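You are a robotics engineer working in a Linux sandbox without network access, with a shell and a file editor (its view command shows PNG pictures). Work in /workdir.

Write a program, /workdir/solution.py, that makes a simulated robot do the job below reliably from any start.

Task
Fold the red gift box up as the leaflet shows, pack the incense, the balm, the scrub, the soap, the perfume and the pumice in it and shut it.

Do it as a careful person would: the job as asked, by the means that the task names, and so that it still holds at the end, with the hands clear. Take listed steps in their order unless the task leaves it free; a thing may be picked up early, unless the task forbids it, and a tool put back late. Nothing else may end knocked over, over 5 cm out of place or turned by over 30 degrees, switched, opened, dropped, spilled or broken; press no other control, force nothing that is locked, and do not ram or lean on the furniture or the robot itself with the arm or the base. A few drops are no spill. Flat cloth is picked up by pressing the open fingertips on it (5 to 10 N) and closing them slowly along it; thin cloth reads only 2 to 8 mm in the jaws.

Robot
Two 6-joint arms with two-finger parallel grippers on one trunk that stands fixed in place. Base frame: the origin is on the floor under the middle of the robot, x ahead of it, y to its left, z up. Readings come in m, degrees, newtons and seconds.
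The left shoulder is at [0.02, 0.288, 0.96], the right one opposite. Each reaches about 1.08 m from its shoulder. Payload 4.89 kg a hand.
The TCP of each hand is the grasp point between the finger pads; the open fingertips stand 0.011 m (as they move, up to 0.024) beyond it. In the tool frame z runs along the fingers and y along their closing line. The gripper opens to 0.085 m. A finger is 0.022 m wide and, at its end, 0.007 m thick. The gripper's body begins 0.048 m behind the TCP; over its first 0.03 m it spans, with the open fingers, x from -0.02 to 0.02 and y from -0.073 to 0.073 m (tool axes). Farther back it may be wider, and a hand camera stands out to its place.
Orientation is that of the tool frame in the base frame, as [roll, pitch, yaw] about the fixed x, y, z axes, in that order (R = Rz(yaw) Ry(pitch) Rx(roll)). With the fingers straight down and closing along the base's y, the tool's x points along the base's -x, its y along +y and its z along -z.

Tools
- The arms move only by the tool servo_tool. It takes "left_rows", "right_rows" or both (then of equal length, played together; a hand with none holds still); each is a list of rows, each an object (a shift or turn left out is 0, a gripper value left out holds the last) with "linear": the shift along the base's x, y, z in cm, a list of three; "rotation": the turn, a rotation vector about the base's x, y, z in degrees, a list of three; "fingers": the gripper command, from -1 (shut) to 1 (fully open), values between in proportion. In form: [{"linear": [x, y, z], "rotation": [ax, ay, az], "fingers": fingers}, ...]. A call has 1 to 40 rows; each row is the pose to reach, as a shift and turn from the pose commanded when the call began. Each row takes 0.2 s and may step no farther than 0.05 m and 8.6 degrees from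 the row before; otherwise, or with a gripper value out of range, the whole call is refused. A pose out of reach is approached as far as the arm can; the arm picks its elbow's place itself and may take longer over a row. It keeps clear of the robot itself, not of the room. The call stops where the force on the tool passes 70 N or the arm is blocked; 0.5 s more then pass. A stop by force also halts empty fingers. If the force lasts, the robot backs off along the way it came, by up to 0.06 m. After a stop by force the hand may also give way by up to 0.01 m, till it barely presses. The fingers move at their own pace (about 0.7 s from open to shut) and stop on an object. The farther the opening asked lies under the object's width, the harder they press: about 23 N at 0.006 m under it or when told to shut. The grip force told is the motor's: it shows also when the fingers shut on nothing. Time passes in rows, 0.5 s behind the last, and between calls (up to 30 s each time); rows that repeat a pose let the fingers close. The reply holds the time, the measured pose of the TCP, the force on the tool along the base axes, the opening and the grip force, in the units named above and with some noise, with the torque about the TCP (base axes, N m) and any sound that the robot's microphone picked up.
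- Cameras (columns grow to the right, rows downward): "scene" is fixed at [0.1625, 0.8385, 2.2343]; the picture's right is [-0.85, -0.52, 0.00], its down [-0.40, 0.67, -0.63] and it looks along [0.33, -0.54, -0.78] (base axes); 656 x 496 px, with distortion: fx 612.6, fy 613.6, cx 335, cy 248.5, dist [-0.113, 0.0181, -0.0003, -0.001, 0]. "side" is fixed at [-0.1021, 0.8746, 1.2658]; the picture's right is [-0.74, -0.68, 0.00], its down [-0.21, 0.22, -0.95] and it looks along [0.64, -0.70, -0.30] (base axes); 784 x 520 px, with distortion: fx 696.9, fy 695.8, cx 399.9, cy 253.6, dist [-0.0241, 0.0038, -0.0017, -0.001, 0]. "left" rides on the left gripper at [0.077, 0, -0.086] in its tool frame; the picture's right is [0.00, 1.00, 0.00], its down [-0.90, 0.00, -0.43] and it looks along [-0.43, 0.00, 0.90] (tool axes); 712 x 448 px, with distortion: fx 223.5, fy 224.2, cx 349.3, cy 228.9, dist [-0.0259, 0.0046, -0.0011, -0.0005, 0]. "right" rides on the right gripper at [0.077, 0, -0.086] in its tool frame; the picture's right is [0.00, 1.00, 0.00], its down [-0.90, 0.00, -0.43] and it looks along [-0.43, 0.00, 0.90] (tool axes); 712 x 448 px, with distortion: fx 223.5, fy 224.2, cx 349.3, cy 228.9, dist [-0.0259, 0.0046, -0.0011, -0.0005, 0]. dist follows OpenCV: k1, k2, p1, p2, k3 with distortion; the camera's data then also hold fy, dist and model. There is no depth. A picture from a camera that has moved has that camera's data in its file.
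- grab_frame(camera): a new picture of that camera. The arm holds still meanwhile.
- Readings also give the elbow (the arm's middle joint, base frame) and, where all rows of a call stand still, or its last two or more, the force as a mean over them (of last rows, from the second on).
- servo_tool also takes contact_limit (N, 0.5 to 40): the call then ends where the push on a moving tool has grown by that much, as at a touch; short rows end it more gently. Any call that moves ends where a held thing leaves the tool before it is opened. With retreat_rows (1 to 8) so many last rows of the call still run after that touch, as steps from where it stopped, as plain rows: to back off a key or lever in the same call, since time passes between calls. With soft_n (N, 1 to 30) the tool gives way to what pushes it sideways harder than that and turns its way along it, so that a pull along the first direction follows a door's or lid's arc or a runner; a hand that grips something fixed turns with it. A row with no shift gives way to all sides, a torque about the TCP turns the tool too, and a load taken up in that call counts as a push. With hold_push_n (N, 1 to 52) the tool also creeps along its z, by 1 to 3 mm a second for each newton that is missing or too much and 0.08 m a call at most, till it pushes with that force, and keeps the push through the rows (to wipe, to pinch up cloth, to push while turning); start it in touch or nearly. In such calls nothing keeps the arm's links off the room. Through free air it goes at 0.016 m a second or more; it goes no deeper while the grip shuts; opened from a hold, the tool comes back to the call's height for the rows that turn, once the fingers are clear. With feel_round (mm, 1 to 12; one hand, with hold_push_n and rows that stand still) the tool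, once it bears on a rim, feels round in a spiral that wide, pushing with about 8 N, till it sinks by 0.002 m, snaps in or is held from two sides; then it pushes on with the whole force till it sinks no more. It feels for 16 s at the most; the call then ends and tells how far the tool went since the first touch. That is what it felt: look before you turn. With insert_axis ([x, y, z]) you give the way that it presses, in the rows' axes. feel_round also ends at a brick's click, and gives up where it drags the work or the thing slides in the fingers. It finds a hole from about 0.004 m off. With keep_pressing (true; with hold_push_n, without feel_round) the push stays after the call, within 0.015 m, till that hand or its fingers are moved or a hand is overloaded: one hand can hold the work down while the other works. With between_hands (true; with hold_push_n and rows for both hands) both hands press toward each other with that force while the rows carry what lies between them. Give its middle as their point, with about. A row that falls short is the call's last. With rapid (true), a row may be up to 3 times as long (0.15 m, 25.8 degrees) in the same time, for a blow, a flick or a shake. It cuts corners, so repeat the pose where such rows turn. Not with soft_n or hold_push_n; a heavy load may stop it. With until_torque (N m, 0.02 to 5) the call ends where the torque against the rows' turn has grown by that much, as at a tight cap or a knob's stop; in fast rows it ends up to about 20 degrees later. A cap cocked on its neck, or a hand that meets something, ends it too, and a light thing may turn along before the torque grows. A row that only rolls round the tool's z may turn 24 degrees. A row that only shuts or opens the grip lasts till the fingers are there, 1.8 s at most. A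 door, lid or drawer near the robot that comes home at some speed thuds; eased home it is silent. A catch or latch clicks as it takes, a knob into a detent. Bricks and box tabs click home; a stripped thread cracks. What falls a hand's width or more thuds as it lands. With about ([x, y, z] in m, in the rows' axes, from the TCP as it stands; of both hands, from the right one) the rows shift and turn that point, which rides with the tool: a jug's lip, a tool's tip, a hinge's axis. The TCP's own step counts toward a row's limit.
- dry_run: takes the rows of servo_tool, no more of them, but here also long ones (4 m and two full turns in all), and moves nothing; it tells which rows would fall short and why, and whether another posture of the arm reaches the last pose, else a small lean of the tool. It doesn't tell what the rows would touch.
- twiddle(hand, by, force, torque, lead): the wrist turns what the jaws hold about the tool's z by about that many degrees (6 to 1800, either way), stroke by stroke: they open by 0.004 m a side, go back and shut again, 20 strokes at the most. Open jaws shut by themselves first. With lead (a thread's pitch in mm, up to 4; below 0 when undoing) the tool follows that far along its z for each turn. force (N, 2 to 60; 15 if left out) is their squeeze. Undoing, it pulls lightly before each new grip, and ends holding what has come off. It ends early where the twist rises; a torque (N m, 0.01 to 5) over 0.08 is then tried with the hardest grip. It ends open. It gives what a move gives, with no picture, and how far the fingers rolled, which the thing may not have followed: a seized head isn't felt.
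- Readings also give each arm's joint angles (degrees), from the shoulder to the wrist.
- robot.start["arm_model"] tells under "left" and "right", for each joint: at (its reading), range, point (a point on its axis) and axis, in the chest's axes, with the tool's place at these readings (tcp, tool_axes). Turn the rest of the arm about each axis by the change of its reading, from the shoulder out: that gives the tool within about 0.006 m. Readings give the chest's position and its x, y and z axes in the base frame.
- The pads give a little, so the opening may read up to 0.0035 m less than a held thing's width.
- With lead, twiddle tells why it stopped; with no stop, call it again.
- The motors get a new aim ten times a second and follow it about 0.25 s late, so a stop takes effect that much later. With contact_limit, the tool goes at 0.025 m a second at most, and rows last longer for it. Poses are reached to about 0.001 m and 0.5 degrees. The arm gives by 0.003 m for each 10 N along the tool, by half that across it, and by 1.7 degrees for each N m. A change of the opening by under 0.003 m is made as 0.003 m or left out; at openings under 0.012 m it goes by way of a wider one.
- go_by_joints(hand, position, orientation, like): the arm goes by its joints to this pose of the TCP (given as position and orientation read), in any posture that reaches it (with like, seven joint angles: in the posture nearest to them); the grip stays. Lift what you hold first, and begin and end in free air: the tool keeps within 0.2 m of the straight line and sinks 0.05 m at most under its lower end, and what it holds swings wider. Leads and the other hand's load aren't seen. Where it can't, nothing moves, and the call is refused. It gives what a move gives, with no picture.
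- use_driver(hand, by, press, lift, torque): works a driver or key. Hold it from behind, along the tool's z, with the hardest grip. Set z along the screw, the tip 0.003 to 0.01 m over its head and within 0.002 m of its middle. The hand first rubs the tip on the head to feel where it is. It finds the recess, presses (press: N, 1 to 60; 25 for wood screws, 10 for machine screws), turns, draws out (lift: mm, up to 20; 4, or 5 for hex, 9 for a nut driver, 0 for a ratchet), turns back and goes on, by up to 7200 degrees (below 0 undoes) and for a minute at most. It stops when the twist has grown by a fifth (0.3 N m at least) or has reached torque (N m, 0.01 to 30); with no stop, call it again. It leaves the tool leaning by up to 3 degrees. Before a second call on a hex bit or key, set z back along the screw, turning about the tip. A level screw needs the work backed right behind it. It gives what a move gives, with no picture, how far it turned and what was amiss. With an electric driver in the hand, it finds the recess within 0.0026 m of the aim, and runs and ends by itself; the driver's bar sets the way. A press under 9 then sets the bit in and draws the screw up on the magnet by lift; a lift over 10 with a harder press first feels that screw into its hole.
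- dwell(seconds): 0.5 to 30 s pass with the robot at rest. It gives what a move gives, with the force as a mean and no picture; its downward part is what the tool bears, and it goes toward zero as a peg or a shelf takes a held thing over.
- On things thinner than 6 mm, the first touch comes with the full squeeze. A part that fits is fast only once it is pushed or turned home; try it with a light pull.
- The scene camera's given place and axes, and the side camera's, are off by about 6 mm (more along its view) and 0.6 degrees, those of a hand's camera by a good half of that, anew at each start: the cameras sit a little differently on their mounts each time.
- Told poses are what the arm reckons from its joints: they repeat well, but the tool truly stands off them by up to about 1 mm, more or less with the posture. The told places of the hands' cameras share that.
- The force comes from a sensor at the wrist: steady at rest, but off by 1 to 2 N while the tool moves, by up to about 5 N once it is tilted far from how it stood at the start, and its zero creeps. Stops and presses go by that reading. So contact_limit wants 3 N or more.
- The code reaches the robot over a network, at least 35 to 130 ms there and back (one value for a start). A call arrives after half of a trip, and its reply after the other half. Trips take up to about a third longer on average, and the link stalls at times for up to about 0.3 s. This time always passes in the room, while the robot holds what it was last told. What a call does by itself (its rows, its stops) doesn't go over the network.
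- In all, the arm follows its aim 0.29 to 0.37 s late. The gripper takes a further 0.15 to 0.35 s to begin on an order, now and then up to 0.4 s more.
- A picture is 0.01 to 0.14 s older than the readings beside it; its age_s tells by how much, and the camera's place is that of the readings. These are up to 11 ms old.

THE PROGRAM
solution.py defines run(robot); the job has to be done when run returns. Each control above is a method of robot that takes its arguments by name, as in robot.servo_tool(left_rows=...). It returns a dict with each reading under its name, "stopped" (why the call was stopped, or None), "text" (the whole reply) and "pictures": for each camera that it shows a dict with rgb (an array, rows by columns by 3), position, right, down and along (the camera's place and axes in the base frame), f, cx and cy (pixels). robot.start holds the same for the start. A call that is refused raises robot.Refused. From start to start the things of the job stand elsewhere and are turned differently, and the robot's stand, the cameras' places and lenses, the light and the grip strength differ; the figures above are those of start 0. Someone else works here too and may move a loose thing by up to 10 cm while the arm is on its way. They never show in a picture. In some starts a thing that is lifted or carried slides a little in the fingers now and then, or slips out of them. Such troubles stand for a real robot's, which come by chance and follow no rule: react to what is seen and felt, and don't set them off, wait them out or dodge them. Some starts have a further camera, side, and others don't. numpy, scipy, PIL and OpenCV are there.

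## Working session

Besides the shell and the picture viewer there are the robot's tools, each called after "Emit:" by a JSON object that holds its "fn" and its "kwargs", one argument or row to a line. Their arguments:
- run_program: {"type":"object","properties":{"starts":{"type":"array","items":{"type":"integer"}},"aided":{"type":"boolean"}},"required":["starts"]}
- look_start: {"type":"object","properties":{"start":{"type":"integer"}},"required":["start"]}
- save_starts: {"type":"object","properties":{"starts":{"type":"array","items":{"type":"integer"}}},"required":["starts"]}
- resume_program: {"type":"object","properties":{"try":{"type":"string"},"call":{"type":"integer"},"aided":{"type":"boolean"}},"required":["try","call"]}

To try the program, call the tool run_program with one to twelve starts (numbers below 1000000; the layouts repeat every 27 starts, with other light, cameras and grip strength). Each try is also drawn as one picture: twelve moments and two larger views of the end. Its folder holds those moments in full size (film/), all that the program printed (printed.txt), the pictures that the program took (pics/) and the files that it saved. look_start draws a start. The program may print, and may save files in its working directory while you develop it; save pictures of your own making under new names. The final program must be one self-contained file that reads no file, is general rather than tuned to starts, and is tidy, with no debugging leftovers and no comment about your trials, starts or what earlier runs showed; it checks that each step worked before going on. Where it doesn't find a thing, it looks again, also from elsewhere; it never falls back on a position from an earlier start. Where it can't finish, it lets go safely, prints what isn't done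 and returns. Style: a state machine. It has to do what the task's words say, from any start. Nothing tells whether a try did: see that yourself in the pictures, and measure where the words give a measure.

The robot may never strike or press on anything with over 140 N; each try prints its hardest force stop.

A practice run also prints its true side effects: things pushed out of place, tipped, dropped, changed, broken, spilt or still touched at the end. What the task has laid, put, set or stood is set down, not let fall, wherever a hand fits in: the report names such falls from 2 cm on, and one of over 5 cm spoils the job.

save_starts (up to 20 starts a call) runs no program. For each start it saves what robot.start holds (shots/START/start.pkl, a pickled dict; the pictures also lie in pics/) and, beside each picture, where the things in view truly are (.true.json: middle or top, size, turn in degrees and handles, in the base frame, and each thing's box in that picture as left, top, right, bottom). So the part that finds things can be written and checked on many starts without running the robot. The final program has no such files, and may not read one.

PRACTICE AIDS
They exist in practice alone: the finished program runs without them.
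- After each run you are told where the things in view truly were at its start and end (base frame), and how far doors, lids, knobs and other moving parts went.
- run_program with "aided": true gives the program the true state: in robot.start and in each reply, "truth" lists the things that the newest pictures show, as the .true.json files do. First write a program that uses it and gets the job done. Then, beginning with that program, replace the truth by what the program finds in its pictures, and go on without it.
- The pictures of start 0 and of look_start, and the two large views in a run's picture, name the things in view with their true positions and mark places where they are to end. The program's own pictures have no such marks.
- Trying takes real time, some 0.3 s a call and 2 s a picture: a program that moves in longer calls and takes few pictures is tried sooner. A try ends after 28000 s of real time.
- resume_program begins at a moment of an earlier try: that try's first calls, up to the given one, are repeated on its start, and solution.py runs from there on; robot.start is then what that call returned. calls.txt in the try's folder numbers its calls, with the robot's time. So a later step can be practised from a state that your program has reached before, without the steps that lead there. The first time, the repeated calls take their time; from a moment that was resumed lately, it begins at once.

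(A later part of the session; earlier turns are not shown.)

```bash
cd /workdir && cat src/a_geom.py src/b_arms.py
```

```text
import itertools
import re
from collections import Counter, namedtuple

import cv2
import numpy as np
from scipy.optimize import least_squares
from scipy.spatial import cKDTree
from scipy.spatial.transform import Rotation

HANDS = ("left", "right")
UP = np.array([0.0, 0.0, 1.0])
AHEAD = np.array([1.0, 0.0, 0.0])
HALF_FINGER, PAD = 0.011, 0.007  # half a finger's width, and its thickness
Pose = namedtuple("Pose", "p R w")  # TCP position, tool axes as columns, opening


class Trouble(Exception):
    """A step did not work."""


class Astray(Trouble):
    """The box doesn't lie where it can be worked on."""


def unit(v):
    v = np.asarray(v, float)
    return v / np.linalg.norm(v)


def turn(axis, degrees):
    return Rotation.from_rotvec(unit(axis) * np.radians(degrees)).as_matrix()


def cs(degrees):
    return np.cos(np.radians(degrees)), np.sin(np.radians(degrees))


def tool_axes(fingers, camera):
    """Tool orientation from where the fingers point and the side that the camera is on."""
    z = unit(fingers)
    x = unit(camera - z * (camera @ z))
    return np.column_stack([x, np.cross(z, x), z])


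def tip_reach(opening):
    """How far the fingertips stand beyond the TCP; they swing forward as they close."""
    return np.sqrt(0.0575 ** 2 - (opening / 2 - 0.0057) ** 2) - 0.033


def tips_at(point, R, opening):
    """The pose that puts the middle between the two fingertips' ends at a point."""
    return Pose(point - R[:, 2] * tip_reach(opening), R, opening)


def tips_of(pose):
    return pose.p + pose.R[:, 2] * tip_reach(pose.w)


def shifted(pose, by):
    return pose._replace(p=pose.p + by)


def at_height(pose, z):
    return pose._replace(p=np.append(pose.p[:2], z))


def steps(a, b, size):
    """Values after a, up to and including b, at most `size` apart."""
    return np.linspace(a, b, int(np.ceil(abs(b - a) / size - 1e-9)) + 1)[1:]


class Chain:
    """One arm's kinematics, from the robot's own arm model."""

    def __init__(self, model, chest):
        self.used = [i for i, axis in enumerate(model["axis"]) if any(axis)]
        self.angles, self.limits, self.axes = (np.array(model[key])[self.used] for key in ("at", "range", "axis"))
        self.points = np.array(model["point"])[self.used] + chest
        self.tcp, self.tool = np.array(model["tcp"]) + chest, np.array(model["tool_axes"]).T

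    def forward(self, joints):
        R, shift, points, axes = np.eye(3), np.zeros(3), [], []
        for point, axis, change in zip(self.points, self.axes, joints - self.angles):
            points.append(R @ point + shift)
            axes.append(R @ axis)
            joint = turn(axis, change)
            shift, R = shift + R @ (point - joint @ point), R @ joint
        return R @ self.tcp + shift, R @ self.tool, np.array(points), np.array(axes)

    def solve(self, pose):
        """Joint angles for a pose, or None where it is out of reach or near a joint's limit."""
        joints = self.angles.copy()
        for _ in range(40):
            p, R, points, axes = self.forward(joints)
            error = np.r_[pose.p - p, 0.3 * Rotation.from_matrix(pose.R @ R.T).as_rotvec()]
            if np.linalg.norm(error) < 2e-4:
                joints[5] = (joints[5] + 180) % 360 - 180
                inside = (joints > self.limits[:, 0] + 4) & (joints < self.limits[:, 1] - 4)
                return joints if inside.all() else None
            J = np.vstack([np.cross(axes, p - points).T, 0.3 * axes.T])
            change = np.degrees(J.T @ np.linalg.solve(J @ J.T + 1e-4 * np.eye(6), error))
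            joints += change * min(1, 25 / np.abs(change[:5]).max())
        return None


class Arms:
    """Plays paths of absolute poses and keeps track of what each hand was last told."""

    def __init__(self, robot):
        self.robot = robot
        self.last = robot.start
        self.aim = {hand: self.measured(hand) for hand in HANDS}
        self.pressing, self.carrying, self.clicks = {}, False, 0
        self.chain = {hand: Chain(robot.start["arm_model"][hand], robot.start["chest position"]) for hand in HANDS}

    def measured(self, hand):
        R = Rotation.from_euler("xyz", self.last[hand + "_orientation"], degrees=True).as_matrix()
        return Pose(np.array(self.last[hand + "_position"]), R, self.last[hand + "_opening"])

    def force(self, hand):
        return np.array(self.last.get(hand + "_mean force") or self.last[hand + "_ft_force"])

    def sync(self, hand):
        """Go on from where the hand really is."""
        self.aim[hand] = self.measured(hand)._replace(w=self.aim[hand].w)

    def reaches(self, hand, pose, ends=(-np.inf, np.inf)):
        """Whether the arm gets to a pose with its elbow bent and its forearm between two y."""
        joints = self.chain[hand].solve(pose)
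        return joints is not None and joints[2] > 14 and ends[0] < self.chain[hand].forward(joints)[2][3, 1] < ends[1]

    def drawn_in(self, hand, pose):
        """A pose on the way, moved toward the shoulder as far as the arm needs."""
        inward = unit((self.chain[hand].points[0] - pose.p) * (1, 1, 0))
        nearer = (shifted(pose, by * inward) for by in np.arange(0, 0.2, 0.02))
        return next((trial for trial in nearer if self.reaches(hand, trial)), pose)

    def halfway(self, hand, goal):
        """An orientation on the way to a pose that keeps the wrist within its range."""
        chain = self.chain[hand]
        joints = chain.solve(goal)
        if joints is None:
            raise Trouble("the %s hand can't reach %s" % (hand, goal.p.round(3)))
        return chain.forward((joints + np.array(self.last[hand + "_joint angles"])[chain.used]) / 2)[1]

    def rows_through(self, hand, poses, step=0.04, swing=8.0):
        rows, a = [], self.aim[hand]
        for b in poses:
            spin = Rotation.from_matrix(b.R @ a.R.T).as_rotvec()
            n = max(np.linalg.norm(b.p - a.p) / step, np.degrees(np.linalg.norm(spin)) / swing, 1)
            for t in steps(0, 1, 1 / n):
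                rows.append(Pose(a.p + t * (b.p - a.p), Rotation.from_rotvec(t * spin).as_matrix() @ a.R, b.w))
            a = b
        return rows

    def _call(self, chunk, options):
        rows = {}
        for hand, poses in chunk.items():
            origin = self.aim[hand]
            rows[hand + "_rows"] = [{
                "linear": (100 * (pose.p - origin.p)).tolist(),
                "rotation": Rotation.from_matrix(pose.R @ origin.R.T).as_rotvec(degrees=True).tolist(),
                "fingers": float(np.clip(pose.w / 0.0425 - 1, -1, 1))} for pose in poses]
        self.last = self.robot.servo_tool(**rows, **options)
        self.clicks += len(re.findall(r"\bclick\b", self.last["text"]))
        for hand, poses in chunk.items():
            self.aim[hand] = poses[-1]
        return self.last["stopped"]

    def play(self, paths, **options):
        """Play rows for one or both hands. Returns why it stopped early, or None."""
        length = max(len(rows) for rows in paths.values())
        paths = {hand: rows + rows[-1:] * (length - len(rows)) for hand, rows in paths.items()}
        while length:
            count = min(length, 40)
            for hand, rows in paths.items():
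                turned = [Rotation.from_matrix(pose.R @ self.aim[hand].R.T).magnitude() for pose in rows[:count]]
                count = next((i for i, angle in enumerate(turned) if angle > 2.9), count)
            stop = self._call({hand: rows[:count] for hand, rows in paths.items()}, options)
            if stop:
                for hand in paths:
                    self.sync(hand)
                self.press_again([hand for hand in self.pressing if hand not in paths])
                if self.carrying or "left the tool" not in stop:
                    return stop
                count = min(int(re.search(r"row (\d+)", stop).group(1)), count)
                paths = {hand: self.rows_through(hand, rows[count - 1:]) for hand, rows in paths.items()}
                return self.play(paths, **options)
            for hand in paths:
                give = 0.012 + np.linalg.norm(self.force(hand)) / 1200
                if np.linalg.norm(self.measured(hand).p - self.aim[hand].p) > give:
                    self.sync(hand)
                    return "the %s hand fell short" % hand
            paths = {hand: rows[count:] for hand, rows in paths.items()}
            length -= count
        return None

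    def press_again(self, hands):
        """A stop of one hand makes the other give way too."""
        for hand in hands:
            self.sync(hand)
            self._call({hand: self.rows_through(hand, [self.pressing[hand]], step=0.005)}, {})

    def lean_on(self, hand, way, force, stiffness, reach):
        """Step along a direction until the hand pushes with a force. Returns how far it went to the first touch."""
        free, gone, push = self.force(hand), 0.0, 0.0
        while push < 0.85 * force:
            if gone > reach + force / stiffness:
                raise Trouble("the %s hand felt nothing to push on" % hand)
            step = (force - push) / stiffness
            self.move(hand, shifted(self.aim[hand], way * step), step=0.004, rest=3)
            gone, push = gone + step, (free - self.force(hand)) @ way
        return gone - push / stiffness

    def move_both(self, paths, step=0.04, swing=8.0, rest=0, **options):
        """Move hands through lists of poses; `rest` rows at the end stand still and give a mean force."""
        rows = {hand: self.rows_through(hand, poses, step, swing) for hand, poses in paths.items()}
        stop = self.play({hand: poses + poses[-1:] * rest for hand, poses in rows.items()}, **options)
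        if stop:
            raise Trouble(stop)

    def move(self, hand, *poses, **options):
        self.move_both({hand: poses}, **options)

    def arrive(self, hand, *poses, **options):
        """Move through free air and come to rest."""
        self.move(hand, *poses, rest=3, **options)
        self.sync(hand)

    def way_over(self, hand, pose, z):
        """Poses that lead up to a level, across and down to a pose."""
        a, b = (q if q.p[2] >= z else self.drawn_in(hand, at_height(q, z)) for q in (self.aim[hand], pose))
        return [a, self.drawn_in(hand, Pose((a.p + b.p) / 2, self.halfway(hand, pose), b.w)), b, pose]

    def grip(self, hand, opening):
        self.move(hand, self.aim[hand]._replace(w=opening))

    def touch(self, hand, by, limit=4.0, step=0.003):
        """Feel along a shift until something is touched; tells whether it was."""
        stop = self.play({hand: self.rows_through(hand, [shifted(self.aim[hand], by)], step)}, contact_limit=limit)
        if stop and "left the tool" in stop:
            raise Trouble(stop)
        return stop is not None
```

```bash
cd /workdir && cat src/c_model.py src/d_vision.py
```

```text
# The blank, in metres. u runs from the floor panel's middle toward the robot, v toward the lid.
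CARD = 0.003
FLOOR_U, FLOOR_V, EAR_V, LID_V, FLAP_V, WING_U = 0.1015, 0.0815, 0.0783, 0.1305, 0.2835, 0.097
WALL, WALL_TOP, INNER_WALL, WING, FLAP = 0.049, 0.007, 0.046, 0.04, 0.0405
TAB_U = (0.039, 0.0725)
Panel = namedtuple("Panel", "parent hinge out outline")


def blank_panels():
    """Each panel's parent, a point on its crease, the way it lies from there, and its convex outline."""
    def panel(parent, hinge, out, *outline):
        return Panel(parent, np.r_[hinge, CARD / 2], np.r_[out, 0.0], np.array(outline))

    def strip(parent, start, end, half, end_half=None):
        far = end_half or half
        return panel(parent, (0, start), (0, np.sign(end - start)), (-half, start), (half, start), (far, end), (-far, end))

    ridge, rim = -FLOOR_V - WALL - WALL_TOP, FLOOR_U + WALL
    panels = {"floor": strip(None, -FLOOR_V, FLOOR_V, FLOOR_U),
              "front wall": strip("floor", -FLOOR_V, -FLOOR_V - WALL, FLOOR_U),
              "wall top": strip("front wall", -FLOOR_V - WALL, ridge, 0.0985),
              "inner wall": strip("wall top", ridge, ridge - INNER_WALL, 0.0985, 0.096),
              "back wall": strip("floor", FLOOR_V, LID_V, FLOOR_U),
              "lid": strip("back wall", LID_V, FLAP_V, WING_U),
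              "flap": strip("lid", FLAP_V, FLAP_V + FLAP, 0.0915, 0.0795)}
    for name, s in (("near", 1), ("far", -1)):
        def mirrored(parent, hinge, out, *outline):
            return panel(parent, *(np.multiply(point, (s, 1)) for point in (hinge, out) + outline))
        panels[name + " side"] = mirrored("floor", (FLOOR_U, 0), (1, 0), (FLOOR_U, -EAR_V), (rim, -EAR_V), (rim, EAR_V), (FLOOR_U, EAR_V))
        for end, t, tip in (("front", -1, 0.1369), ("back", 1, 0.1349)):
            outline = (0.104, EAR_V), (0.1485, EAR_V), (0.1485, tip - 0.016), (0.1385, tip), (0.104, tip)
            panels["%s %s ear" % (name, end)] = mirrored(name + " side", (0, t * EAR_V), (0, t), *[(u, t * v) for u, v in outline])
        outline = (WING_U, 0.1365), (0.111, 0.1445), (0.125, 0.159), (WING_U + WING, 0.182), (WING_U + WING, 0.2613), (WING_U, 0.2765)
        panels[name + " wing"] = mirrored("lid", (WING_U, 0), (1, 0), *outline)
        outline = (TAB_U[0], 0), (TAB_U[1], 0), (TAB_U[1], 0.003), (TAB_U[0], 0.003)
        panels[name + " tab"] = mirrored("inner wall", (0, 0), (0, -1), *[(u, ridge - INNER_WALL - v) for u, v in outline])
    return panels


def blank_edges(spacing=0.007):
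    """Points along the edges of both faces of each panel: the panel's index, the point, its face's and its rim's normal."""
    edges = []
    for index, (name, panel) in enumerate(PANELS.items()):
        for a, b in zip(panel.outline, np.roll(panel.outline, 1, axis=0)):
            rim = unit(np.cross(np.r_[b - a, 0], UP))
            rim *= np.sign(rim[:2] @ (a - panel.outline.mean(axis=0)))
            count = int(np.linalg.norm(b - a) / spacing)
            for point in np.linspace(a, b, count + 2)[1:-1]:
                if name != "inner wall" or not TAB_U[0] - 0.002 < abs(point[0]) < TAB_U[1] + 0.002:
                    edges += [(index, np.r_[point, z], face, rim) for z, face in ((0, -UP), (CARD, UP))]
    return [np.array(column) for column in zip(*edges)]


PANELS = blank_panels()
EDGE_PANEL, EDGE_POINT, EDGE_FACE, EDGE_RIM = blank_edges()


class Box:
    """Where the box lies and how far each crease is bent, in degrees."""

    def __init__(self, origin, heading, angles=None):
        self.origin, self.heading = np.array(origin, float), (heading + 180) % 360 - 180
        self.angles = dict.fromkeys(PANELS, 0.0) if angles is None else dict(angles)
        self.V = np.array([*cs(heading), 0.0])
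        self.U = np.cross(self.V, UP) * np.sign(-self.V[1])
        self.axes = np.column_stack([self.U, self.V, UP])

    def at(self, u, v, z=0.0):
        return self.origin + self.axes @ [u, v, z]

    def local(self, point):
        return (point - self.origin) @ self.axes

    def changed(self, changes):
        """A copy with amounts added to "x", "y", "z", "heading" or a panel's angle."""
        angles = {name: angle + changes.get(name, 0) for name, angle in self.angles.items()}
        return Box(self.origin + [changes.get(key, 0) for key in "xyz"], self.heading + changes.get("heading", 0), angles)

    def placements(self):
        """Each panel's turn and shift from the flat blank into the room."""
        placed = {None: (self.axes, self.origin)}
        for name, panel in PANELS.items():
            R, shift = placed[panel.parent]
            if self.angles[name]:
                bend = turn(np.cross(panel.out, UP), self.angles[name])
                R, shift = R @ bend, shift + R @ (panel.hinge - bend @ panel.hinge)
            placed[name] = R, shift
        return [np.array(column) for column in zip(*(placed[name] for name in PANELS))]

    def edges(self):
        turns, shifts = self.placements()
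        return np.einsum("nij,nj->ni", turns[EDGE_PANEL], EDGE_POINT) + shifts[EDGE_PANEL]

    def tray(self):
        """The corners of the space over the floor panel that the items fill."""
        return np.array([self.at(u, v, z) for u in (-0.098, 0.098) for v in (-0.072, 0.075) for z in (CARD, 0.025)])

    def corners(self):
        """The corners of both faces, panel by panel."""
        return [np.array([(u, v, z) for u, v in panel.outline for z in (0, CARD)]) @ R.T + shift
                for panel, R, shift in zip(PANELS.values(), *self.placements())]


RED_RATIO = 1.8  # red over green, between the card's and the table's


def sample(image, pixels, outside=0):
    x, y = (np.ascontiguousarray(pixels[..., i], np.float32) for i in (0, 1))
    return cv2.remap(image, x, y, cv2.INTER_LINEAR, borderValue=outside)


class View:
    """A picture and its camera. `mounts` holds how each camera truly sits: a turn and a shift in its own axes."""

    def __init__(self, camera, picture, opening, mounts):
        self.camera, self.mounts = camera, mounts
        self.position = np.array(picture["position"])
        self.axes = np.column_stack([picture[key] for key in ("right", "down", "along")])
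        self.focal = np.array([picture["f"], picture.get("fy", picture["f"])])
        self.centre = np.array([picture["cx"], picture["cy"]])
        self.distortion = picture.get("dist", np.zeros(5))
        self.rgb = cv2.GaussianBlur(picture["rgb"].astype(np.float32), (0, 0), 0.8) + 2
        y, x = (np.indices(self.rgb.shape[:2]).T - self.centre[::-1]).T / self.focal[0]
        fingers = (y > 0.135) & (np.abs(x) < (opening / 2 + 0.013) / 0.12 + 1.9 * (y - 0.135)) if camera in HANDS else y > 9
        self.seen = np.float32(~fingers)
        r, g, b = self.rgb.transpose(2, 0, 1)
        red = (r > RED_RATIO * g) & (g < 1.6 * b) & (r > 20)
        bright = g > 0.3 * np.percentile(g, 80)
        self.evidence = np.where(red, 1, -np.float32(bright)) * self.seen

    def eye(self):
        return self.position + self.axes @ self.mounts[self.camera][3:]

    def project(self, points):
        """Pixels of points; those far outside the picture are kept on their side of it."""
        local = (points - self.eye()) @ self.axes @ Rotation.from_rotvec(self.mounts[self.camera][:3]).as_matrix()
        depth = np.maximum(local[..., 2], np.linalg.norm(local[..., :2], axis=-1) * (0.3 if self.camera in HANDS else 0.8))
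        x, y = local[..., 0] / depth, local[..., 1] / depth
        k1, k2, p1, p2, k3 = self.distortion
        r2 = x * x + y * y
        radial = 1 + r2 * (k1 + r2 * (k2 + r2 * k3))
        bent = [x * radial + 2 * p1 * x * y + p2 * (r2 + 2 * x * x), y * radial + 2 * p2 * x * y + p1 * (r2 + 2 * y * y)]
        return np.stack(bent, axis=-1) * self.focal + self.centre

    def silhouette(self, corners):
        mask = np.zeros(self.seen.shape, np.uint8)
        pixels = np.int32(16 * self.project(np.vstack(corners)))
        for panel in np.split(pixels, np.cumsum([len(points) for points in corners])[:-1]):
            cv2.fillConvexPoly(mask, cv2.convexHull(panel), 1, shift=4)
        return mask

    def outline_matches(self, box, reach):
        """The model's edge points on its silhouette, their outward normals, and where red ends along these."""
        turns, points = box.placements()[0][EDGE_PANEL], box.edges()
        face, rim = (np.einsum("nij,nj->ni", turns, normals) for normals in (EDGE_FACE, EDGE_RIM))
        sight = points - self.eye()
        index = np.flatnonzero(np.sum(face * sight, axis=1) * np.sum(rim * sight, axis=1) < 0)
        pixels, along, outward = (self.project((points + 0.001 * by)[index]) for by in (0, np.cross(face, rim), face + rim))
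        normals = (along - pixels)[:, ::-1] * (1, -1)
        normals *= (np.sign(np.sum(normals * (outward - pixels), axis=1)) / np.linalg.norm(normals, axis=1))[:, None]
        ray = lambda start, offsets: start[:, None] + normals[:, None] * np.array(offsets)[:, None]
        offsets = np.arange(-reach, reach + 0.1, 0.5)
        red = sample(self.evidence, ray(pixels, offsets)) > 0.3
        ends = red[:, :-1] & ~red[:, 1:]
        end = pixels + normals * offsets[1:][np.argmin(np.where(ends, np.abs(offsets[1:]), 1e3), axis=1)][:, None]
        good = ends.any(axis=1) & (sample(self.evidence, ray(end, [-3, 4, 6])) * (1, -1, -1) > 0.9).all(axis=1)
        good &= ~sample(self.silhouette(box.corners()), ray(pixels, [3, 5])).any(axis=1)
        green = sample(self.rgb[..., 1], ray(end, np.arange(-3.25, 4.5, 0.5)))
        dark = np.clip((green[:, -1:] - green) / np.maximum(green[:, -1:] - green[:, :1], 1), 0, 1)
        found = end + normals * (0.5 * dark.sum(axis=1, keepdims=True) - 3.5)
        return index[good], normals[good], found[good]


def overlap(box, views):
    """Red pixels under the model's silhouette, less the plainly not red ones."""
    corners = box.corners()
    return sum(np.sum(view.evidence * view.silhouette(corners)) for view in views)


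def climb(box, views, strides, halvings):
    """Move the model by ever shorter strides while it covers the red better."""
    best = overlap(box, views)
    for scale in 0.5 ** np.arange(halvings):
        moved = True
        while moved:
            moved = False
            for key, sign in itertools.product(strides, (1, -1)):
                trial = box.changed({key: sign * scale * strides[key]})
                score = overlap(trial, views)
                if score > best:
                    box, best, moved = trial, score, True
    return box


def fit_outline(box, views, spreads, cameras=()):
    """Fit the model's outline to the pictures, and with it the mounts of the cameras named.

    `spreads` tells what may change and by about how much. Returns the box and the number of edge points that agree."""
    mounts, start = views[0].mounts, box
    scale = np.r_[list(spreads.values()), np.tile([0.007] * 3 + [0.004] * 3, len(cameras)), 0.5]

    def apply(x):
        values = x * scale
        mounts.update(zip(cameras, values[len(spreads):-1].reshape(-1, 6)))
        return start.changed(dict(zip(spreads, values))), values[-1]

    def misses(x):
        box, bleed = apply(x)
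        points = box.edges()
        return np.concatenate([np.sum((view.project(points[index]) - found) * normals, axis=1) + bleed
                               for view, (index, normals, found) in zip(views, matches)])

    x = np.zeros(len(scale))
    for reach in (12, 6, 3, 2):
        matches = [view.outline_matches(apply(x)[0], reach) for view in views]
        x = least_squares(lambda x: np.r_[misses(x), 0.5 * x], x, loss="cauchy", f_scale=reach / 4, max_nfev=12).x
    return apply(x)[0], int(np.sum(np.abs(misses(x)) < 1.2))


class Grid:
    """A level patch of the room, seen from above: rows run along x, columns along y."""

    def __init__(self, low, high, cell):
        self.cell = cell
        self.xy = np.stack(np.meshgrid(*(np.arange(a, b, cell) for a, b in zip(low, high)), indexing="ij"), axis=-1)

    def pixels(self, view, z):
        return view.project(np.dstack([self.xy, np.full(self.xy.shape[:2], z)]))


def find_blank(views, table):
    """The flat blank, from the largest red patch on the table."""
    grid = Grid((0.4, -0.8), (1.3, 0.8), 0.005)
    red = sum(sample(view.evidence, grid.pixels(view, table)) for view in views) > 0.5
    count, labels, stats, _ = cv2.connectedComponentsWithStats(np.uint8(red))
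    if count < 2:
        raise Trouble("the blank is not in sight")
    patch = grid.xy[labels == 1 + np.argmax(stats[1:, cv2.CC_STAT_AREA])]
    length = np.linalg.eigh(np.cov(patch.T))[1][:, 1]
    trials = []
    for way in (length, -length):
        box = Box(np.r_[patch.mean(axis=0) - 0.055 * way, table], np.degrees(np.arctan2(way[1], way[0])))
        box = climb(box, views, {"x": 0.02, "y": 0.02, "z": 0.02, "heading": 6}, 3)
        trials.append(fit_outline(box, views, {"x": 0.02, "y": 0.02, "z": 0.02, "heading": 5}))
    box, agreeing = max(trials, key=lambda trial: trial[1])
    if agreeing < 80:
        raise Trouble("the red patch doesn't look like the blank")
    return box


class Table:
    """The table top: its height, its front edge's x and its two ends' y."""

    def __init__(self, views, box):
        self.z = box.origin[2]
        grid = Grid((0.4, -1.0), (1.0, 1.0), 0.002)
        x, y = grid.xy[:, 0, 0], grid.xy[0, :, 1]
        plans = [np.where(sample(view.seen * (cv2.dilate(view.evidence, np.ones((9, 9))) < 0.5), grid.pixels(view, self.z))[..., None] > 0.99,
                          np.log(sample(view.rgb, grid.pixels(view, self.z)) + 1), np.nan) for view in views]
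        inside = x < box.origin[0]
        self.edge = self.first_step([plan[inside][::-1, np.abs(y) < 0.45] for plan in plans], x[inside][::-1])
        self.ends = []
        for sign in (-1, 1):
            outer = np.flatnonzero(sign * y > 0.4)[::sign]
            self.ends.append(self.first_step([plan[x > self.edge + 0.01][:, outer].swapaxes(0, 1) for plan in plans], y[outer]))

    @staticmethod
    def first_step(plans, places):
        """Where, going through the rows, the colour first changes along nearly a whole row."""
        change = np.linalg.norm(np.concatenate([plan[6:] - plan[:-6] for plan in plans], axis=1), axis=2)
        strength = np.array([np.nanpercentile(row, 20) if np.isfinite(row).sum() > 120 else 0 for row in change])
        first = np.flatnonzero(strength > np.clip(0.4 * strength.max(), 0.025, 0.11))
        if not len(first):
            raise Trouble("the table's edge is not in sight")
        near = slice(first[0], first[0] + 8)
        return np.average(places[3:-3][near], weights=strength[near] ** 3)


Kind = namedtuple("Kind", "length width height hue")  # hue: log red/green and log blue/green against the table's
KINDS = {"incense": Kind(0.045, 0.045, 0.022, None),
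         "balm": Kind(0.045, 0.045, 0.022, (-0.35, -0.07)),
         "scrub": Kind(0.045, 0.045, 0.022, (0.04, -0.56)),
         "soap": Kind(0.052, 0.036, 0.020, (0.29, 0.16)),
         "perfume": Kind(0.058, 0.028, 0.022, (0.07, 0.44)),
         "pumice": Kind(0.050, 0.034, 0.019, (-0.05, 0.09))}
GREYS = ("incense", "pumice")
Item = namedtuple("Item", "name p yaw score")  # p: the middle of its underside; yaw: of its length


def is_tin(name):
    return KINDS[name].length == KINDS[name].width


class Colours:
    """Which pixels of a view have an item's colour, and which show bare ground. Labels have the pumice's colour."""

    def __init__(self, view, table, box):
        self.view = view
        log = np.log(view.rgb)
        hue = log[..., [0, 2]] - log[..., 1:2]
        top = Grid((table.edge, table.ends[0]), (table.edge + 0.4, table.ends[1]), 0.004).pixels(view, table.z)
        plain = sample(hue, top)[sample(view.evidence, top) < -0.99]
        hue -= np.median(plain, axis=0) if len(plain) else 0
        near = np.float32((np.abs(hue).max(axis=2) < 0.07) & (view.evidence < 0))[..., None]
        hue -= cv2.blur(hue * near, (101, 101)) / (cv2.blur(near, (101, 101))[..., None] + 0.02)
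        around = cv2.morphologyEx(cv2.medianBlur(np.uint8(view.rgb[..., 0].clip(0, 255)), 5), cv2.MORPH_CLOSE, np.ones((91, 91)))
        dark = view.rgb[..., 0] < 0.5 * around
        card = (view.evidence > 0) & (cv2.dilate(view.silhouette(box.corners()), np.ones((15, 15))) > 0)
        self.masks = {"incense": dark & (np.abs(hue).max(axis=2) < 0.25)}
        for name, kind in list(KINDS.items())[1:]:
            size, (a, b) = np.linalg.norm(kind.hue), unit(kind.hue)
            toward, aside = hue @ (a, b), np.abs(hue @ (-b, a))
            self.masks[name] = (toward > 0.5 * size) & (toward < 1.8 * size + 0.05) & (aside < 0.05 + 0.2 * toward)
        tray = view.silhouette([box.tray()]) > 0
        coloured = np.any([self.masks[name] for name in KINDS if name not in GREYS], axis=0)
        grey = tray & ~coloured & (view.rgb[..., 0] < 1.6 * view.rgb[..., 1])
        for name in GREYS:
            self.masks[name] = np.where(tray, grey, self.masks[name])
        table_top = (np.abs(hue).max(axis=2) < 0.15) & ~self.masks["pumice"]
        self.masks["bare"] = np.where(tray, ~grey, table_top | card)
        self.dark = dark & ~tray

    def plan(self, mask, grid, z):
        """A mask laid on a level; NaN where the camera doesn't see."""
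        pixels = grid.pixels(self.view, z)
        return np.where(sample(self.view.seen, pixels) > 0.99, sample(np.float32(mask), pixels), np.nan)

    def match(self, name, grid, z, yaws):
        """How well the item's top and the bare ground around it match, for each yaw and cell."""
        kind, masks = KINDS[name], self.masks
        body, top = (np.nan_to_num(self.plan(mask, grid, z + kind.height)) for mask in (masks[name], masks[name] | masks["pumice"]))
        lettering = np.ones((int(0.0025 / grid.cell) * 2 + 1,) * 2)
        body, top = (cv2.morphologyEx(plan, cv2.MORPH_CLOSE, lettering) for plan in (body, top))
        ground = masks["bare"] & ~masks[name] & ~(self.dark & (name == "incense"))
        bare = np.nan_to_num(np.fmax(self.plan(ground, grid, z), self.plan(ground, grid, z + kind.height)), nan=0.5)
        half = int(0.045 / grid.cell)
        x, y = np.mgrid[-half:half + 1, -half:half + 1] * grid.cell

        def mean(image, depth):
            kernel = np.float32(np.clip(depth / grid.cell + 0.5, 0, 1))
            return cv2.filter2D(image, -1, kernel / kernel.sum(), borderType=cv2.BORDER_CONSTANT).clip(0, 1)

        scores = []
        for c, s in map(cs, yaws):
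            along, across = np.abs(x * c + y * s), np.abs(y * c - x * s)
            depth = kind.width / 2 - np.hypot(x, y) if is_tin(name) else np.minimum(kind.length / 2 - along, kind.width / 2 - across)
            score = mean(bare, np.minimum(-depth, depth + 0.008)) ** 2
            if is_tin(name):
                score *= mean(body, depth)
            else:
                score *= mean(top, depth) * np.sqrt(mean(body, np.minimum(depth, across - 0.3 * kind.width)))
            scores.append(score)
        return np.array(scores)


def find_item(name, colours, low, high, z, taken=()):
    """The best match for an item between two corners, away from places that are taken. Steep views count most."""
    def within(grid, low, high):
        return ((grid.xy > low) & (grid.xy < high)).all(axis=2)

    grid, yaws = Grid(np.subtract(low, 0.045), np.add(high, 0.045), 0.002), [0] if is_tin(name) else np.arange(0, 180, 12)
    scores, weights = [], []
    for seen in colours:
        down = seen.view.eye()[2] - z
        steep = down ** 2 / (down ** 2 + np.sum((grid.xy - seen.view.eye()[:2]) ** 2, axis=2))
        weights.append(steep ** 2 * (cv2.erode(sample(seen.view.seen, grid.pixels(seen.view, z + 0.02)), np.ones((15, 15))) > 0.99))
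        scores.append(seen.match(name, grid, z, yaws))
    votes = [weight * cv2.dilate(score.max(axis=0), np.ones((7, 7))) for weight, score in zip(weights, scores)]
    total = sum(votes) / (sum(weights) + 0.02) * within(grid, low, high)
    for place in taken:
        total *= np.linalg.norm(grid.xy - place[:2], axis=2) > 0.027
    cell = np.unravel_index(np.argmax(total), total.shape)
    best = np.argmax([vote[cell] for vote in votes])
    near = scores[best] * within(grid, grid.xy[cell] - 0.007, grid.xy[cell] + 0.007)
    k, i, j = np.unravel_index(np.argmax(near), near.shape)
    place, yaws = grid.xy[i, j], [0] if is_tin(name) else yaws[k] + np.arange(-9, 10, 1.5)
    grid = Grid(place - 0.049, place + 0.049, 0.0007)
    near = colours[best].match(name, grid, z, yaws) * within(grid, place - 0.004, place + 0.004)
    k, i, j = np.unravel_index(np.argmax(near), near.shape)
    return Item(name, np.r_[grid.xy[i, j], z], yaws[k], total[cell])
```

```bash
cd /workdir && cat src/e_scene.py src/h_job.py
```

```text
OVERVIEWS = ((0.72, 0.30, 0.42, 10), (0.80, 0.19, 0.36, 10), (0.84, 0.34, 0.34, 0), (0.74, 0.24, 0.44, 20))  # x, |y|, height, lean


def overview_pose(hand, number, table):
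    """One of the poses from which a hand's camera sees its half of the table."""
    x, y, height, lean = OVERVIEWS[number % len(OVERVIEWS)]
    c, s = cs(lean)
    return Pose(np.array([x, y if hand == "left" else -y, table + height]), tool_axes(-UP * c + AHEAD * s, -AHEAD), 0.0)


class Scene:
    """What the cameras have shown: the table, the box, the items and whatever else stands about."""

    def __init__(self, robot, arms):
        self.robot, self.arms = robot, arms
        self.mounts = {camera: np.zeros(6) for camera in HANDS + ("scene",)}
        self.table = self.box = self.clutter = None
        self.items, self.locked = {}, ()

    def view(self, camera):
        picture = self.robot.grab_frame(camera=camera)["pictures"][camera]
        return View(camera, picture, self.arms.measured(camera).w if camera in HANDS else 0.0, self.mounts)

    def track(self, views, doubted=()):
        """Find the box again, and the angles of panels that may be anywhere. Returns how far the box has moved."""
        def with_angles(box):
            ranges = [np.arange(0, 97 if "wall" in name else 111, 6 * len(doubted)) - box.angles[name] for name in doubted]
            trials = [box.changed(dict(zip(doubted, changes))) for changes in itertools.product(*ranges)]
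            best = climb(max(trials, key=lambda trial: overlap(trial, views)), views, dict.fromkeys(doubted, 6), 2)
            if overlap(best, views) > overlap(box, views) + 40:
                box = best
            bent = {name: 4 for name, angle in box.angles.items() if angle > 5 and name not in self.locked}
            return fit_outline(box, views, {"x": 0.01, "y": 0.01, "heading": 2, **bent})

        before = self.box
        trials = [with_angles(box) for box in (before, climb(before, views, {"x": 0.02, "y": 0.02, "heading": 5}, 3))]
        box, agreeing = max(trials, key=lambda trial: trial[1])
        if agreeing < 20 * len(views):
            raise Trouble("the box's outline is not where the red is")
        self.box = Box(box.origin, box.heading, {**before.angles, **{name: box.angles[name] for name in doubted}})
        return max(np.linalg.norm(box.at(0, v) - before.at(0, v)) for v in (-FLOOR_V, FLAP_V))

    def level(self, point):
        """The height that an item at this place stands on."""
        u, v, _ = self.box.local(point)
        return self.table.z + CARD * (abs(u) < FLOOR_U and abs(v) < FLOOR_V)

    def find_items(self, views, names):
        """Look for items all over the table, the most striking colours first, and note what else stands there."""
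        table = self.table
        colours = [Colours(view, table, self.box) for view in views]
        low, high = (table.edge, table.ends[0]), (table.edge + 0.6, table.ends[1])
        for name in names:
            self.items.pop(name, None)
        for name in sorted(names, key=GREYS.__contains__):
            item = find_item(name, colours, low, high, table.z, [other.p for other in self.items.values()])
            if item.score < 0.3:
                raise Trouble("the %s is not in sight" % name)
            self.items[name] = item._replace(p=np.append(item.p[:2], self.level(item.p)))
        grid = Grid(low, high, 0.005)
        free = sum(np.nan_to_num(seen.plan(seen.masks["bare"] & ~seen.dark, grid, table.z)) for seen in colours if seen.view.camera in HANDS)
        taken = np.uint8(free < 0.5)
        for item in self.items.values():
            taken[np.linalg.norm(grid.xy - item.p[:2], axis=2) < 0.036] = 0
        self.clutter = grid.xy[cv2.morphologyEx(taken, cv2.MORPH_OPEN, np.ones((5, 5))) > 0]

    def sight(self, hand, name):
        """Find an item again with the camera of the hand that hovers over it; None if it isn't there."""
        item, colours = self.items[name], Colours(self.view(hand), self.table, self.box)
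        others = [other.p for other in self.items.values() if other.name != name]
        for reach in (0.03, 0.13):
            found = find_item(name, [colours], item.p[:2] - reach, item.p[:2] + reach, item.p[2], others)
            if found.score > 0.5:
                self.items[name] = found._replace(p=np.append(found.p[:2], self.level(found.p)))
                return self.items[name]
        return None

    def obstacles(self, without):
        """Points on everything but one item that a hand could run into."""
        edges = self.box.edges()
        points = [edges[edges[:, 2] > self.table.z + 0.006]]
        points += [item_rim(item) for item in self.items.values() if item.name != without]
        points += [np.c_[self.clutter, np.full(len(self.clutter), self.table.z + z)] for z in (0.015, 0.04, 0.07)]
        return np.vstack(points)


def item_rim(item):
    """Points round the top of an item."""
    kind, (c, s) = KINDS[item.name], cs(np.arange(0, 360, 7.5))
    rim = np.c_[c, s] if is_tin(item.name) else np.clip(np.sqrt(2) * np.c_[c, s], -1, 1)
    return item.p + np.c_[rim * (kind.length / 2, kind.width / 2), np.full(len(c), kind.height)] @ turn(UP, item.yaw).T


TABLE_HEIGHT = 0.75  # a usual one, for the first look
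TRIES = 4
STATES = {"survey": "finding the box and the six things",
          "clear": "moving things out of the box's way",
          "align": "sliding the box to where it is worked on",
          "calibrate": "measuring the blank",
          "far_side": "folding up the far side",
          "near_side": "folding up the near side",
          "back_ears": "folding in the back ears",
          "front_ears": "folding in the front ears",
          "front_wall": "raising the front wall",
          "lock": "locking the inner wall",
          "far_wing": "creasing the lid's far wing",
          "near_wing": "creasing the lid's near wing",
          "flap": "creasing the lid's flap",
          "back_wall": "raising the back wall",
          "pack": "packing the six things",
          "shut": "shutting the lid"}


class Job:
    """The state machine: each state is a method that checks its own result and returns the next state."""

    def __init__(self, robot):
        self.arms = Arms(robot)
        self.scene = Scene(robot, self.arms)
        self.folder, self.packer = Folder(self.arms, self.scene), Packer(self.arms, self.scene)
        self.troubles = (Trouble, robot.Refused)
        self.failures, self.visits = Counter(), Counter()
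        self.resume, self.packed, self.fresh = "calibrate", [], False

    box = property(lambda self: self.scene.box)

    def run(self, state="survey"):
        while state:
            try:
                self.visits[state] += 1
                state = getattr(self, state)()
            except self.troubles as trouble:
                state = self.after_trouble(state, trouble)

    def after_trouble(self, state, trouble):
        """Let go, and tell the state to go on with: the same again, a new survey, or none."""
        print("Trouble in %s: %s" % (STATES[state], trouble))
        self.failures[state, len(self.packed)] += 1
        try:
            self.withdraw()
        except self.troubles as worse:
            print("Trouble in letting go: %s" % worse)
        if self.failures[state, len(self.packed)] >= TRIES:
            names = list(STATES)
            pending = names[names.index(self.resume if state in names[:3] else state):]
            print("Not done: %s. Packed: %s." % ("; ".join(STATES[name] for name in pending), ", ".join(self.packed) or "nothing"))
            return None
        if isinstance(trouble, Astray) or state == "pack":
            self.resume = state
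            return "survey"
        return "survey" if state == "clear" else state

    def withdraw(self):
        """Put back what is held, open fingers that pinch card, and rise clear of everything."""
        arms = self.arms
        arms.pressing.clear()
        self.fresh = False
        if self.packer.taken_from:
            name, grasp = self.packer.taken_from
            try:
                if arms.measured(grasp.hand).w > grasp.width - 0.008:
                    self.packer.set_down(self.scene.items[name], grasp)
            finally:
                arms.carrying, self.packer.taken_from = False, None
        for hand in HANDS:
            arms.sync(hand)
            if arms.measured(hand).w > arms.aim[hand].w + 0.002:
                arms.grip(hand, arms.measured(hand).w + 0.012)
            if self.scene.box and arms.aim[hand].p[2] < self.folder.safe_level():
                arms.touch(hand, UP * (self.folder.safe_level() - arms.aim[hand].p[2]), limit=30, step=0.01)
        apart = (arms.aim["left"].p - arms.aim["right"].p) * (1, 1, 0)
        if np.linalg.norm(apart) < 0.25:
            arms.move_both({hand: [shifted(arms.aim[hand], way * unit(apart))] for hand, way in zip(HANDS, (0.06, -0.06))})

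    # Looking

    def overview(self, number):
        level = self.scene.table.z if self.scene.table else TABLE_HEIGHT
        poses = {hand: overview_pose(hand, number, level) for hand in HANDS}
        self.arms.move_both({hand: self.arms.way_over(hand, pose, pose.p[2] - 0.1) for hand, pose in poses.items()}, rest=3)
        self.fresh = False
        return [self.scene.view(hand) for hand in HANDS]

    def locate(self, doubted=()):
        views = self.overview(0) if self.lid_is_up() else self.folder.views_from({hand: self.folder.lookout(hand) for hand in HANDS})
        self.scene.track(views, doubted)
        self.fresh = True

    def lid_is_up(self):
        return self.box.angles["back wall"] > 5

    def work_place(self):
        """Along the table's front edge, with the near flaps beyond it; once the lid is up, wholly on the table."""
        table, sign = self.scene.table, -np.sign(self.box.V[1])
        inset = 0.12 if self.lid_is_up() else 0.055
        return Box([table.edge + inset, 0.04 * sign, table.z], -90 * sign, self.box.angles)

    def is_placed(self, tolerance):
        goal, lid_up = self.work_place(), self.lid_is_up()
        misses = [np.abs(self.box.at(0, v) - goal.at(0, v))[:2] for v in (-FLOOR_V, FLOOR_V if lid_up else FLAP_V)]
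        return (np.max(misses, axis=0) < tolerance * np.array([1.5 if lid_up else 1, 2])).all()

    def begin(self, *doubted):
        """Every step on the box starts from a fresh look, with both hands above it."""
        if not self.fresh:
            self.locate(doubted)
        self.fresh = False
        if not self.is_placed(0.017 if self.scene.locked else 0.012):
            raise Astray("the box lies away from its place")

    def check(self, **expected):
        """Look whether panels stand as they should: each is given with its likely, least and greatest angle."""
        expected = {name.replace("_", " "): angles for name, angles in expected.items()}
        self.box.angles.update({name: angles[0] for name, angles in expected.items()})
        self.locate(expected)
        for name, (_, least, most) in expected.items():
            if not least <= self.box.angles[name] <= most:
                raise Trouble("the %s stands at %.0f degrees" % (name, self.box.angles[name]))

    def in_the_way(self, item, margin=0.0):
        """Whether an item lies where the box slides along, or where the fingers work round it."""
        box, goal, rim = self.box, self.work_place(), item_rim(item)
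        u, v, _ = goal.local(rim).T
        if not self.lid_is_up() and ((u > -0.195 - margin) & (v > -0.232 - margin) & (v < 0.37 + margin)).any():
            return True
        gaps = []
        for t in np.linspace(0, 1, 9):
            moved = Box(box.origin + t * (goal.origin - box.origin), box.heading + t * (goal.heading - box.heading), box.angles)
            gaps.append(min(-cv2.pointPolygonTest(cv2.convexHull(np.float32(panel[:, :2])), tuple(item.p[:2]), True) for panel in moved.corners()))
        reach = np.linalg.norm((rim - item.p)[:, :2], axis=1).max() + 0.015 + margin
        return min(gaps) < (reach if margin else min(reach, gaps[0] - 0.002))

    def loose_items(self):
        return [name for name in KINDS if name not in self.packed]

    def blocking_items(self):
        items = [self.scene.items[name] for name in self.loose_items()]
        return [item.name for item in items if not is_inside(self.box, item, 0.02) and self.in_the_way(item)]

    # States

    def survey(self):
        scene, again = self.scene, self.failures["survey", len(self.packed)]
        views = self.overview(2 * again)
        if self.resume == "calibrate" and (again or not scene.table):
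            scene.box, scene.table = find_blank(views, TABLE_HEIGHT), None
            self.box.origin[2] = self.folder.feel_table()
        scene.track(views)
        views += self.overview(2 * again + 1)
        if scene.track(views[2:]) > 0.03:
            raise Trouble("the box has moved")
        scene.table = scene.table or Table(views, self.box)
        scene.find_items(views + [scene.view("scene")], self.loose_items())
        return "clear" if self.blocking_items() else "align"

    def clear(self):
        if self.visits["clear"] > 2 * TRIES:
            raise Trouble("things keep lying in the way")
        for name in self.blocking_items():
            grasp, room = self.packer.hover(name)
            self.shift_item(name, grasp, room)
        return "survey"

    def shift_item(self, name, grasp, room):
        spot = self.packer.spot_for(name, grasp, self.in_the_way)
        self.packer.take(name, grasp, room)
        self.packer.set_down(spot, grasp)

    def align(self):
        for _ in range(8):
            if self.is_placed(0.007):
                return self.resume
            self.folder.drag(self.work_place())
            self.locate()
        raise Trouble("the box doesn't follow the fingers")

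    def calibrate(self):
        """Opposed views of the flat blank tell how the hands' cameras sit."""
        scene, views = self.scene, []
        for spin, u, z in ((90, -0.06, 0.12), (180, 0.04, 0.14), (-50, 0.07, 0.20), (0, 0, 0.17)):
            views += self.folder.views_from({hand: self.folder.lookout(hand, spin, u, z) for hand in HANDS})
        scene.box, agreeing = fit_outline(self.box, views, {"x": 0.01, "y": 0.01, "heading": 2}, HANDS)
        if agreeing < 0.8 * sum(len(view.outline_matches(self.box, 12)[0]) for view in views):
            raise Trouble("the views of the blank don't agree")
        table = Table(self.overview(0), self.box)
        if abs(table.edge - scene.table.edge) < 0.015:
            scene.table.edge = table.edge
        self.resume = "far_side"
        self.locate()
        return "align"

    def far_side(self):
        self.begin("far side")
        folder = self.folder
        folder.hold(folder.back, 0.03, 0.0, toward=35, lean=30)
        box = self.box
        folder.fold_flat(folder.front, Flap(box.at(-FLOOR_U, -0.035, CARD / 2), -box.U, WALL, -box.V, box.U), box.angles["far side"], 150, 0.0025)
        folder.let_go(folder.back)
        self.check(far_side=(76, 60, 100))
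        return "near_side"

    def near_side(self):
        self.begin("near side")
        folder = self.folder
        folder.hold(folder.back, -0.02, 0.02)
        box = self.box
        folder.fold_overhang(folder.front, Flap(box.at(FLOOR_U, -0.03, CARD / 2), box.U, WALL, -box.V, box.U, 0.0), 157)
        folder.let_go(folder.back)
        self.check(near_side=(78, 60, 100))
        return "back_ears"

    def fold_ears(self, end, hand, holder, sv):
        ears = {"far %s ear" % end: -1, "near %s ear" % end: 1}
        self.begin(*ears)
        self.folder.hold(holder, 0.0, -sv * 0.105, force=20)
        for name, su in ears.items():
            if self.box.angles[name] < 70:
                self.folder.fold_ear(hand, su, sv)
        self.folder.let_go(holder)
        self.check(**dict.fromkeys(ears, (88, 70, 110)))

    def back_ears(self):
        self.fold_ears("back", self.folder.back, self.folder.front, 1)
        return "front_ears"

    def front_ears(self):
        self.fold_ears("front", self.folder.front, self.folder.back, -1)
        return "front_wall"

    def front_wall(self):
        self.begin("front wall")
        folder = self.folder
        folder.hold(folder.back, 0.0, 0.03)
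        box = self.box
        flap = Flap(box.at(0, -FLOOR_V, CARD / 2), -box.V, WALL + WALL_TOP + INNER_WALL, box.U, -box.V)
        folder.fold_flat(folder.front, flap, box.angles["front wall"], 96, 0.002)
        folder.let_go(folder.back)
        self.check(front_wall=(44, 30, 85))
        return "lock"

    def lock(self):
        self.begin("front wall")
        folder = self.folder
        folder.hold_side(folder.back)
        box = self.box
        folder.fold_flat(folder.front, Flap(box.at(FLOOR_U, -0.03, CARD / 2), box.U, WALL, -box.V, box.U, 0.0), 70, 90, 0.002)
        box.angles.update({"wall top": 38, "inner wall": 20})
        self.arms.clicks = 0
        folder.roll_front(folder.front)
        folder.seat_tabs(folder.back, folder.front)
        if not self.arms.clicks:
            raise Trouble("the tabs didn't click home")
        self.scene.locked = ("front wall", "wall top", "inner wall", "far side", "near side", "far front ear", "near front ear")
        box.angles.update(dict.fromkeys(self.scene.locked, 90.0))
        return "far_wing"

    def far_wing(self):
        self.begin("far wing")
        folder = self.folder
        folder.hold(folder.front, 0.02, 0.1865, toward=35, lean=30)
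        box = self.box
        folder.fold_flat(folder.back, Flap(box.at(-WING_U, 0.2215, CARD / 2), -box.U, WING, box.V, box.U), box.angles["far wing"], 178, 0.0025)
        folder.let_go(folder.front)
        self.check(far_wing=(92, 82, 110))
        return "near_wing"

    def near_wing(self):
        self.begin("near wing")
        folder = self.folder
        folder.hold(folder.front, -0.02, 0.18)
        box = self.box
        folder.fold_overhang(folder.back, Flap(box.at(WING_U, 0.2215, CARD / 2), box.U, WING, box.V, box.U, 0.0), 178)
        folder.let_go(folder.front)
        self.check(near_wing=(92, 82, 110))
        return "flap"

    def flap(self):
        self.begin("flap")
        folder = self.folder
        folder.hold(folder.front, -0.02, 0.18)
        box = self.box
        folder.fold_flat(folder.back, Flap(box.at(-0.02, FLAP_V, CARD / 2), box.V, FLAP, box.U, box.V), box.angles["flap"], 100, 0.003)
        folder.let_go(folder.front)
        self.check(flap=(51, 38, 70))
        return "back_wall"

    def back_wall(self):
        self.begin("back wall")
        folder = self.folder
        folder.hold(folder.front, 0.0, 0.03)
        box = self.box
        u = max(0.075, box.at(0, FLAP_V)[0] - self.scene.table.edge + 0.016)
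        folder.fold_overhang(folder.back, Flap(box.at(u, FLOOR_V, CARD / 2), box.V, FLAP_V - FLOOR_V, box.U, box.V, 0.0), 93, 20, 0.04)
        folder.let_go(folder.front)
        self.check(back_wall=(36, 24, 70))
        self.resume = "pack"
        return "survey"

    def pack(self):
        """The next item goes into the box; one that lies awkwardly is first set down at a handier place."""
        name, packer, scene = self.loose_items()[0], self.packer, self.scene
        self.begin()
        for _ in range(TRIES):
            grasp, room = packer.hover(name)
            if is_inside(self.box, scene.items[name], 0.002):
                break
            slot = packer.slot_for(name, grasp) if grasp.lean <= 20 and grasp.width == KINDS[name].width else None
            if not slot:
                self.shift_item(name, grasp, room)
                continue
            packer.take(name, grasp, room)
            packer.set_down(slot, grasp)
            item = scene.sight(grasp.hand, name)
            if item and is_inside(self.box, item, 0.004):
                break
        else:
            raise Trouble("the %s is not in the box" % name)
        self.packed.append(name)
        return "pack" if self.loose_items() else "shut"

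    def shut(self):
        self.begin("back wall", "lid")
        folder = self.folder
        if self.box.angles["back wall"] + self.box.angles["lid"] < 150:
            folder.swing_lid(folder.back, folder.front)
        folder.tuck(folder.front, folder.back)
        self.box.angles.update({"back wall": 87, "flap": 87})
        self.check(lid=(92, 84, 102))
        print("Done: the box is folded, packed and shut.")
        return None


def run(robot):
    Job(robot).run()
```

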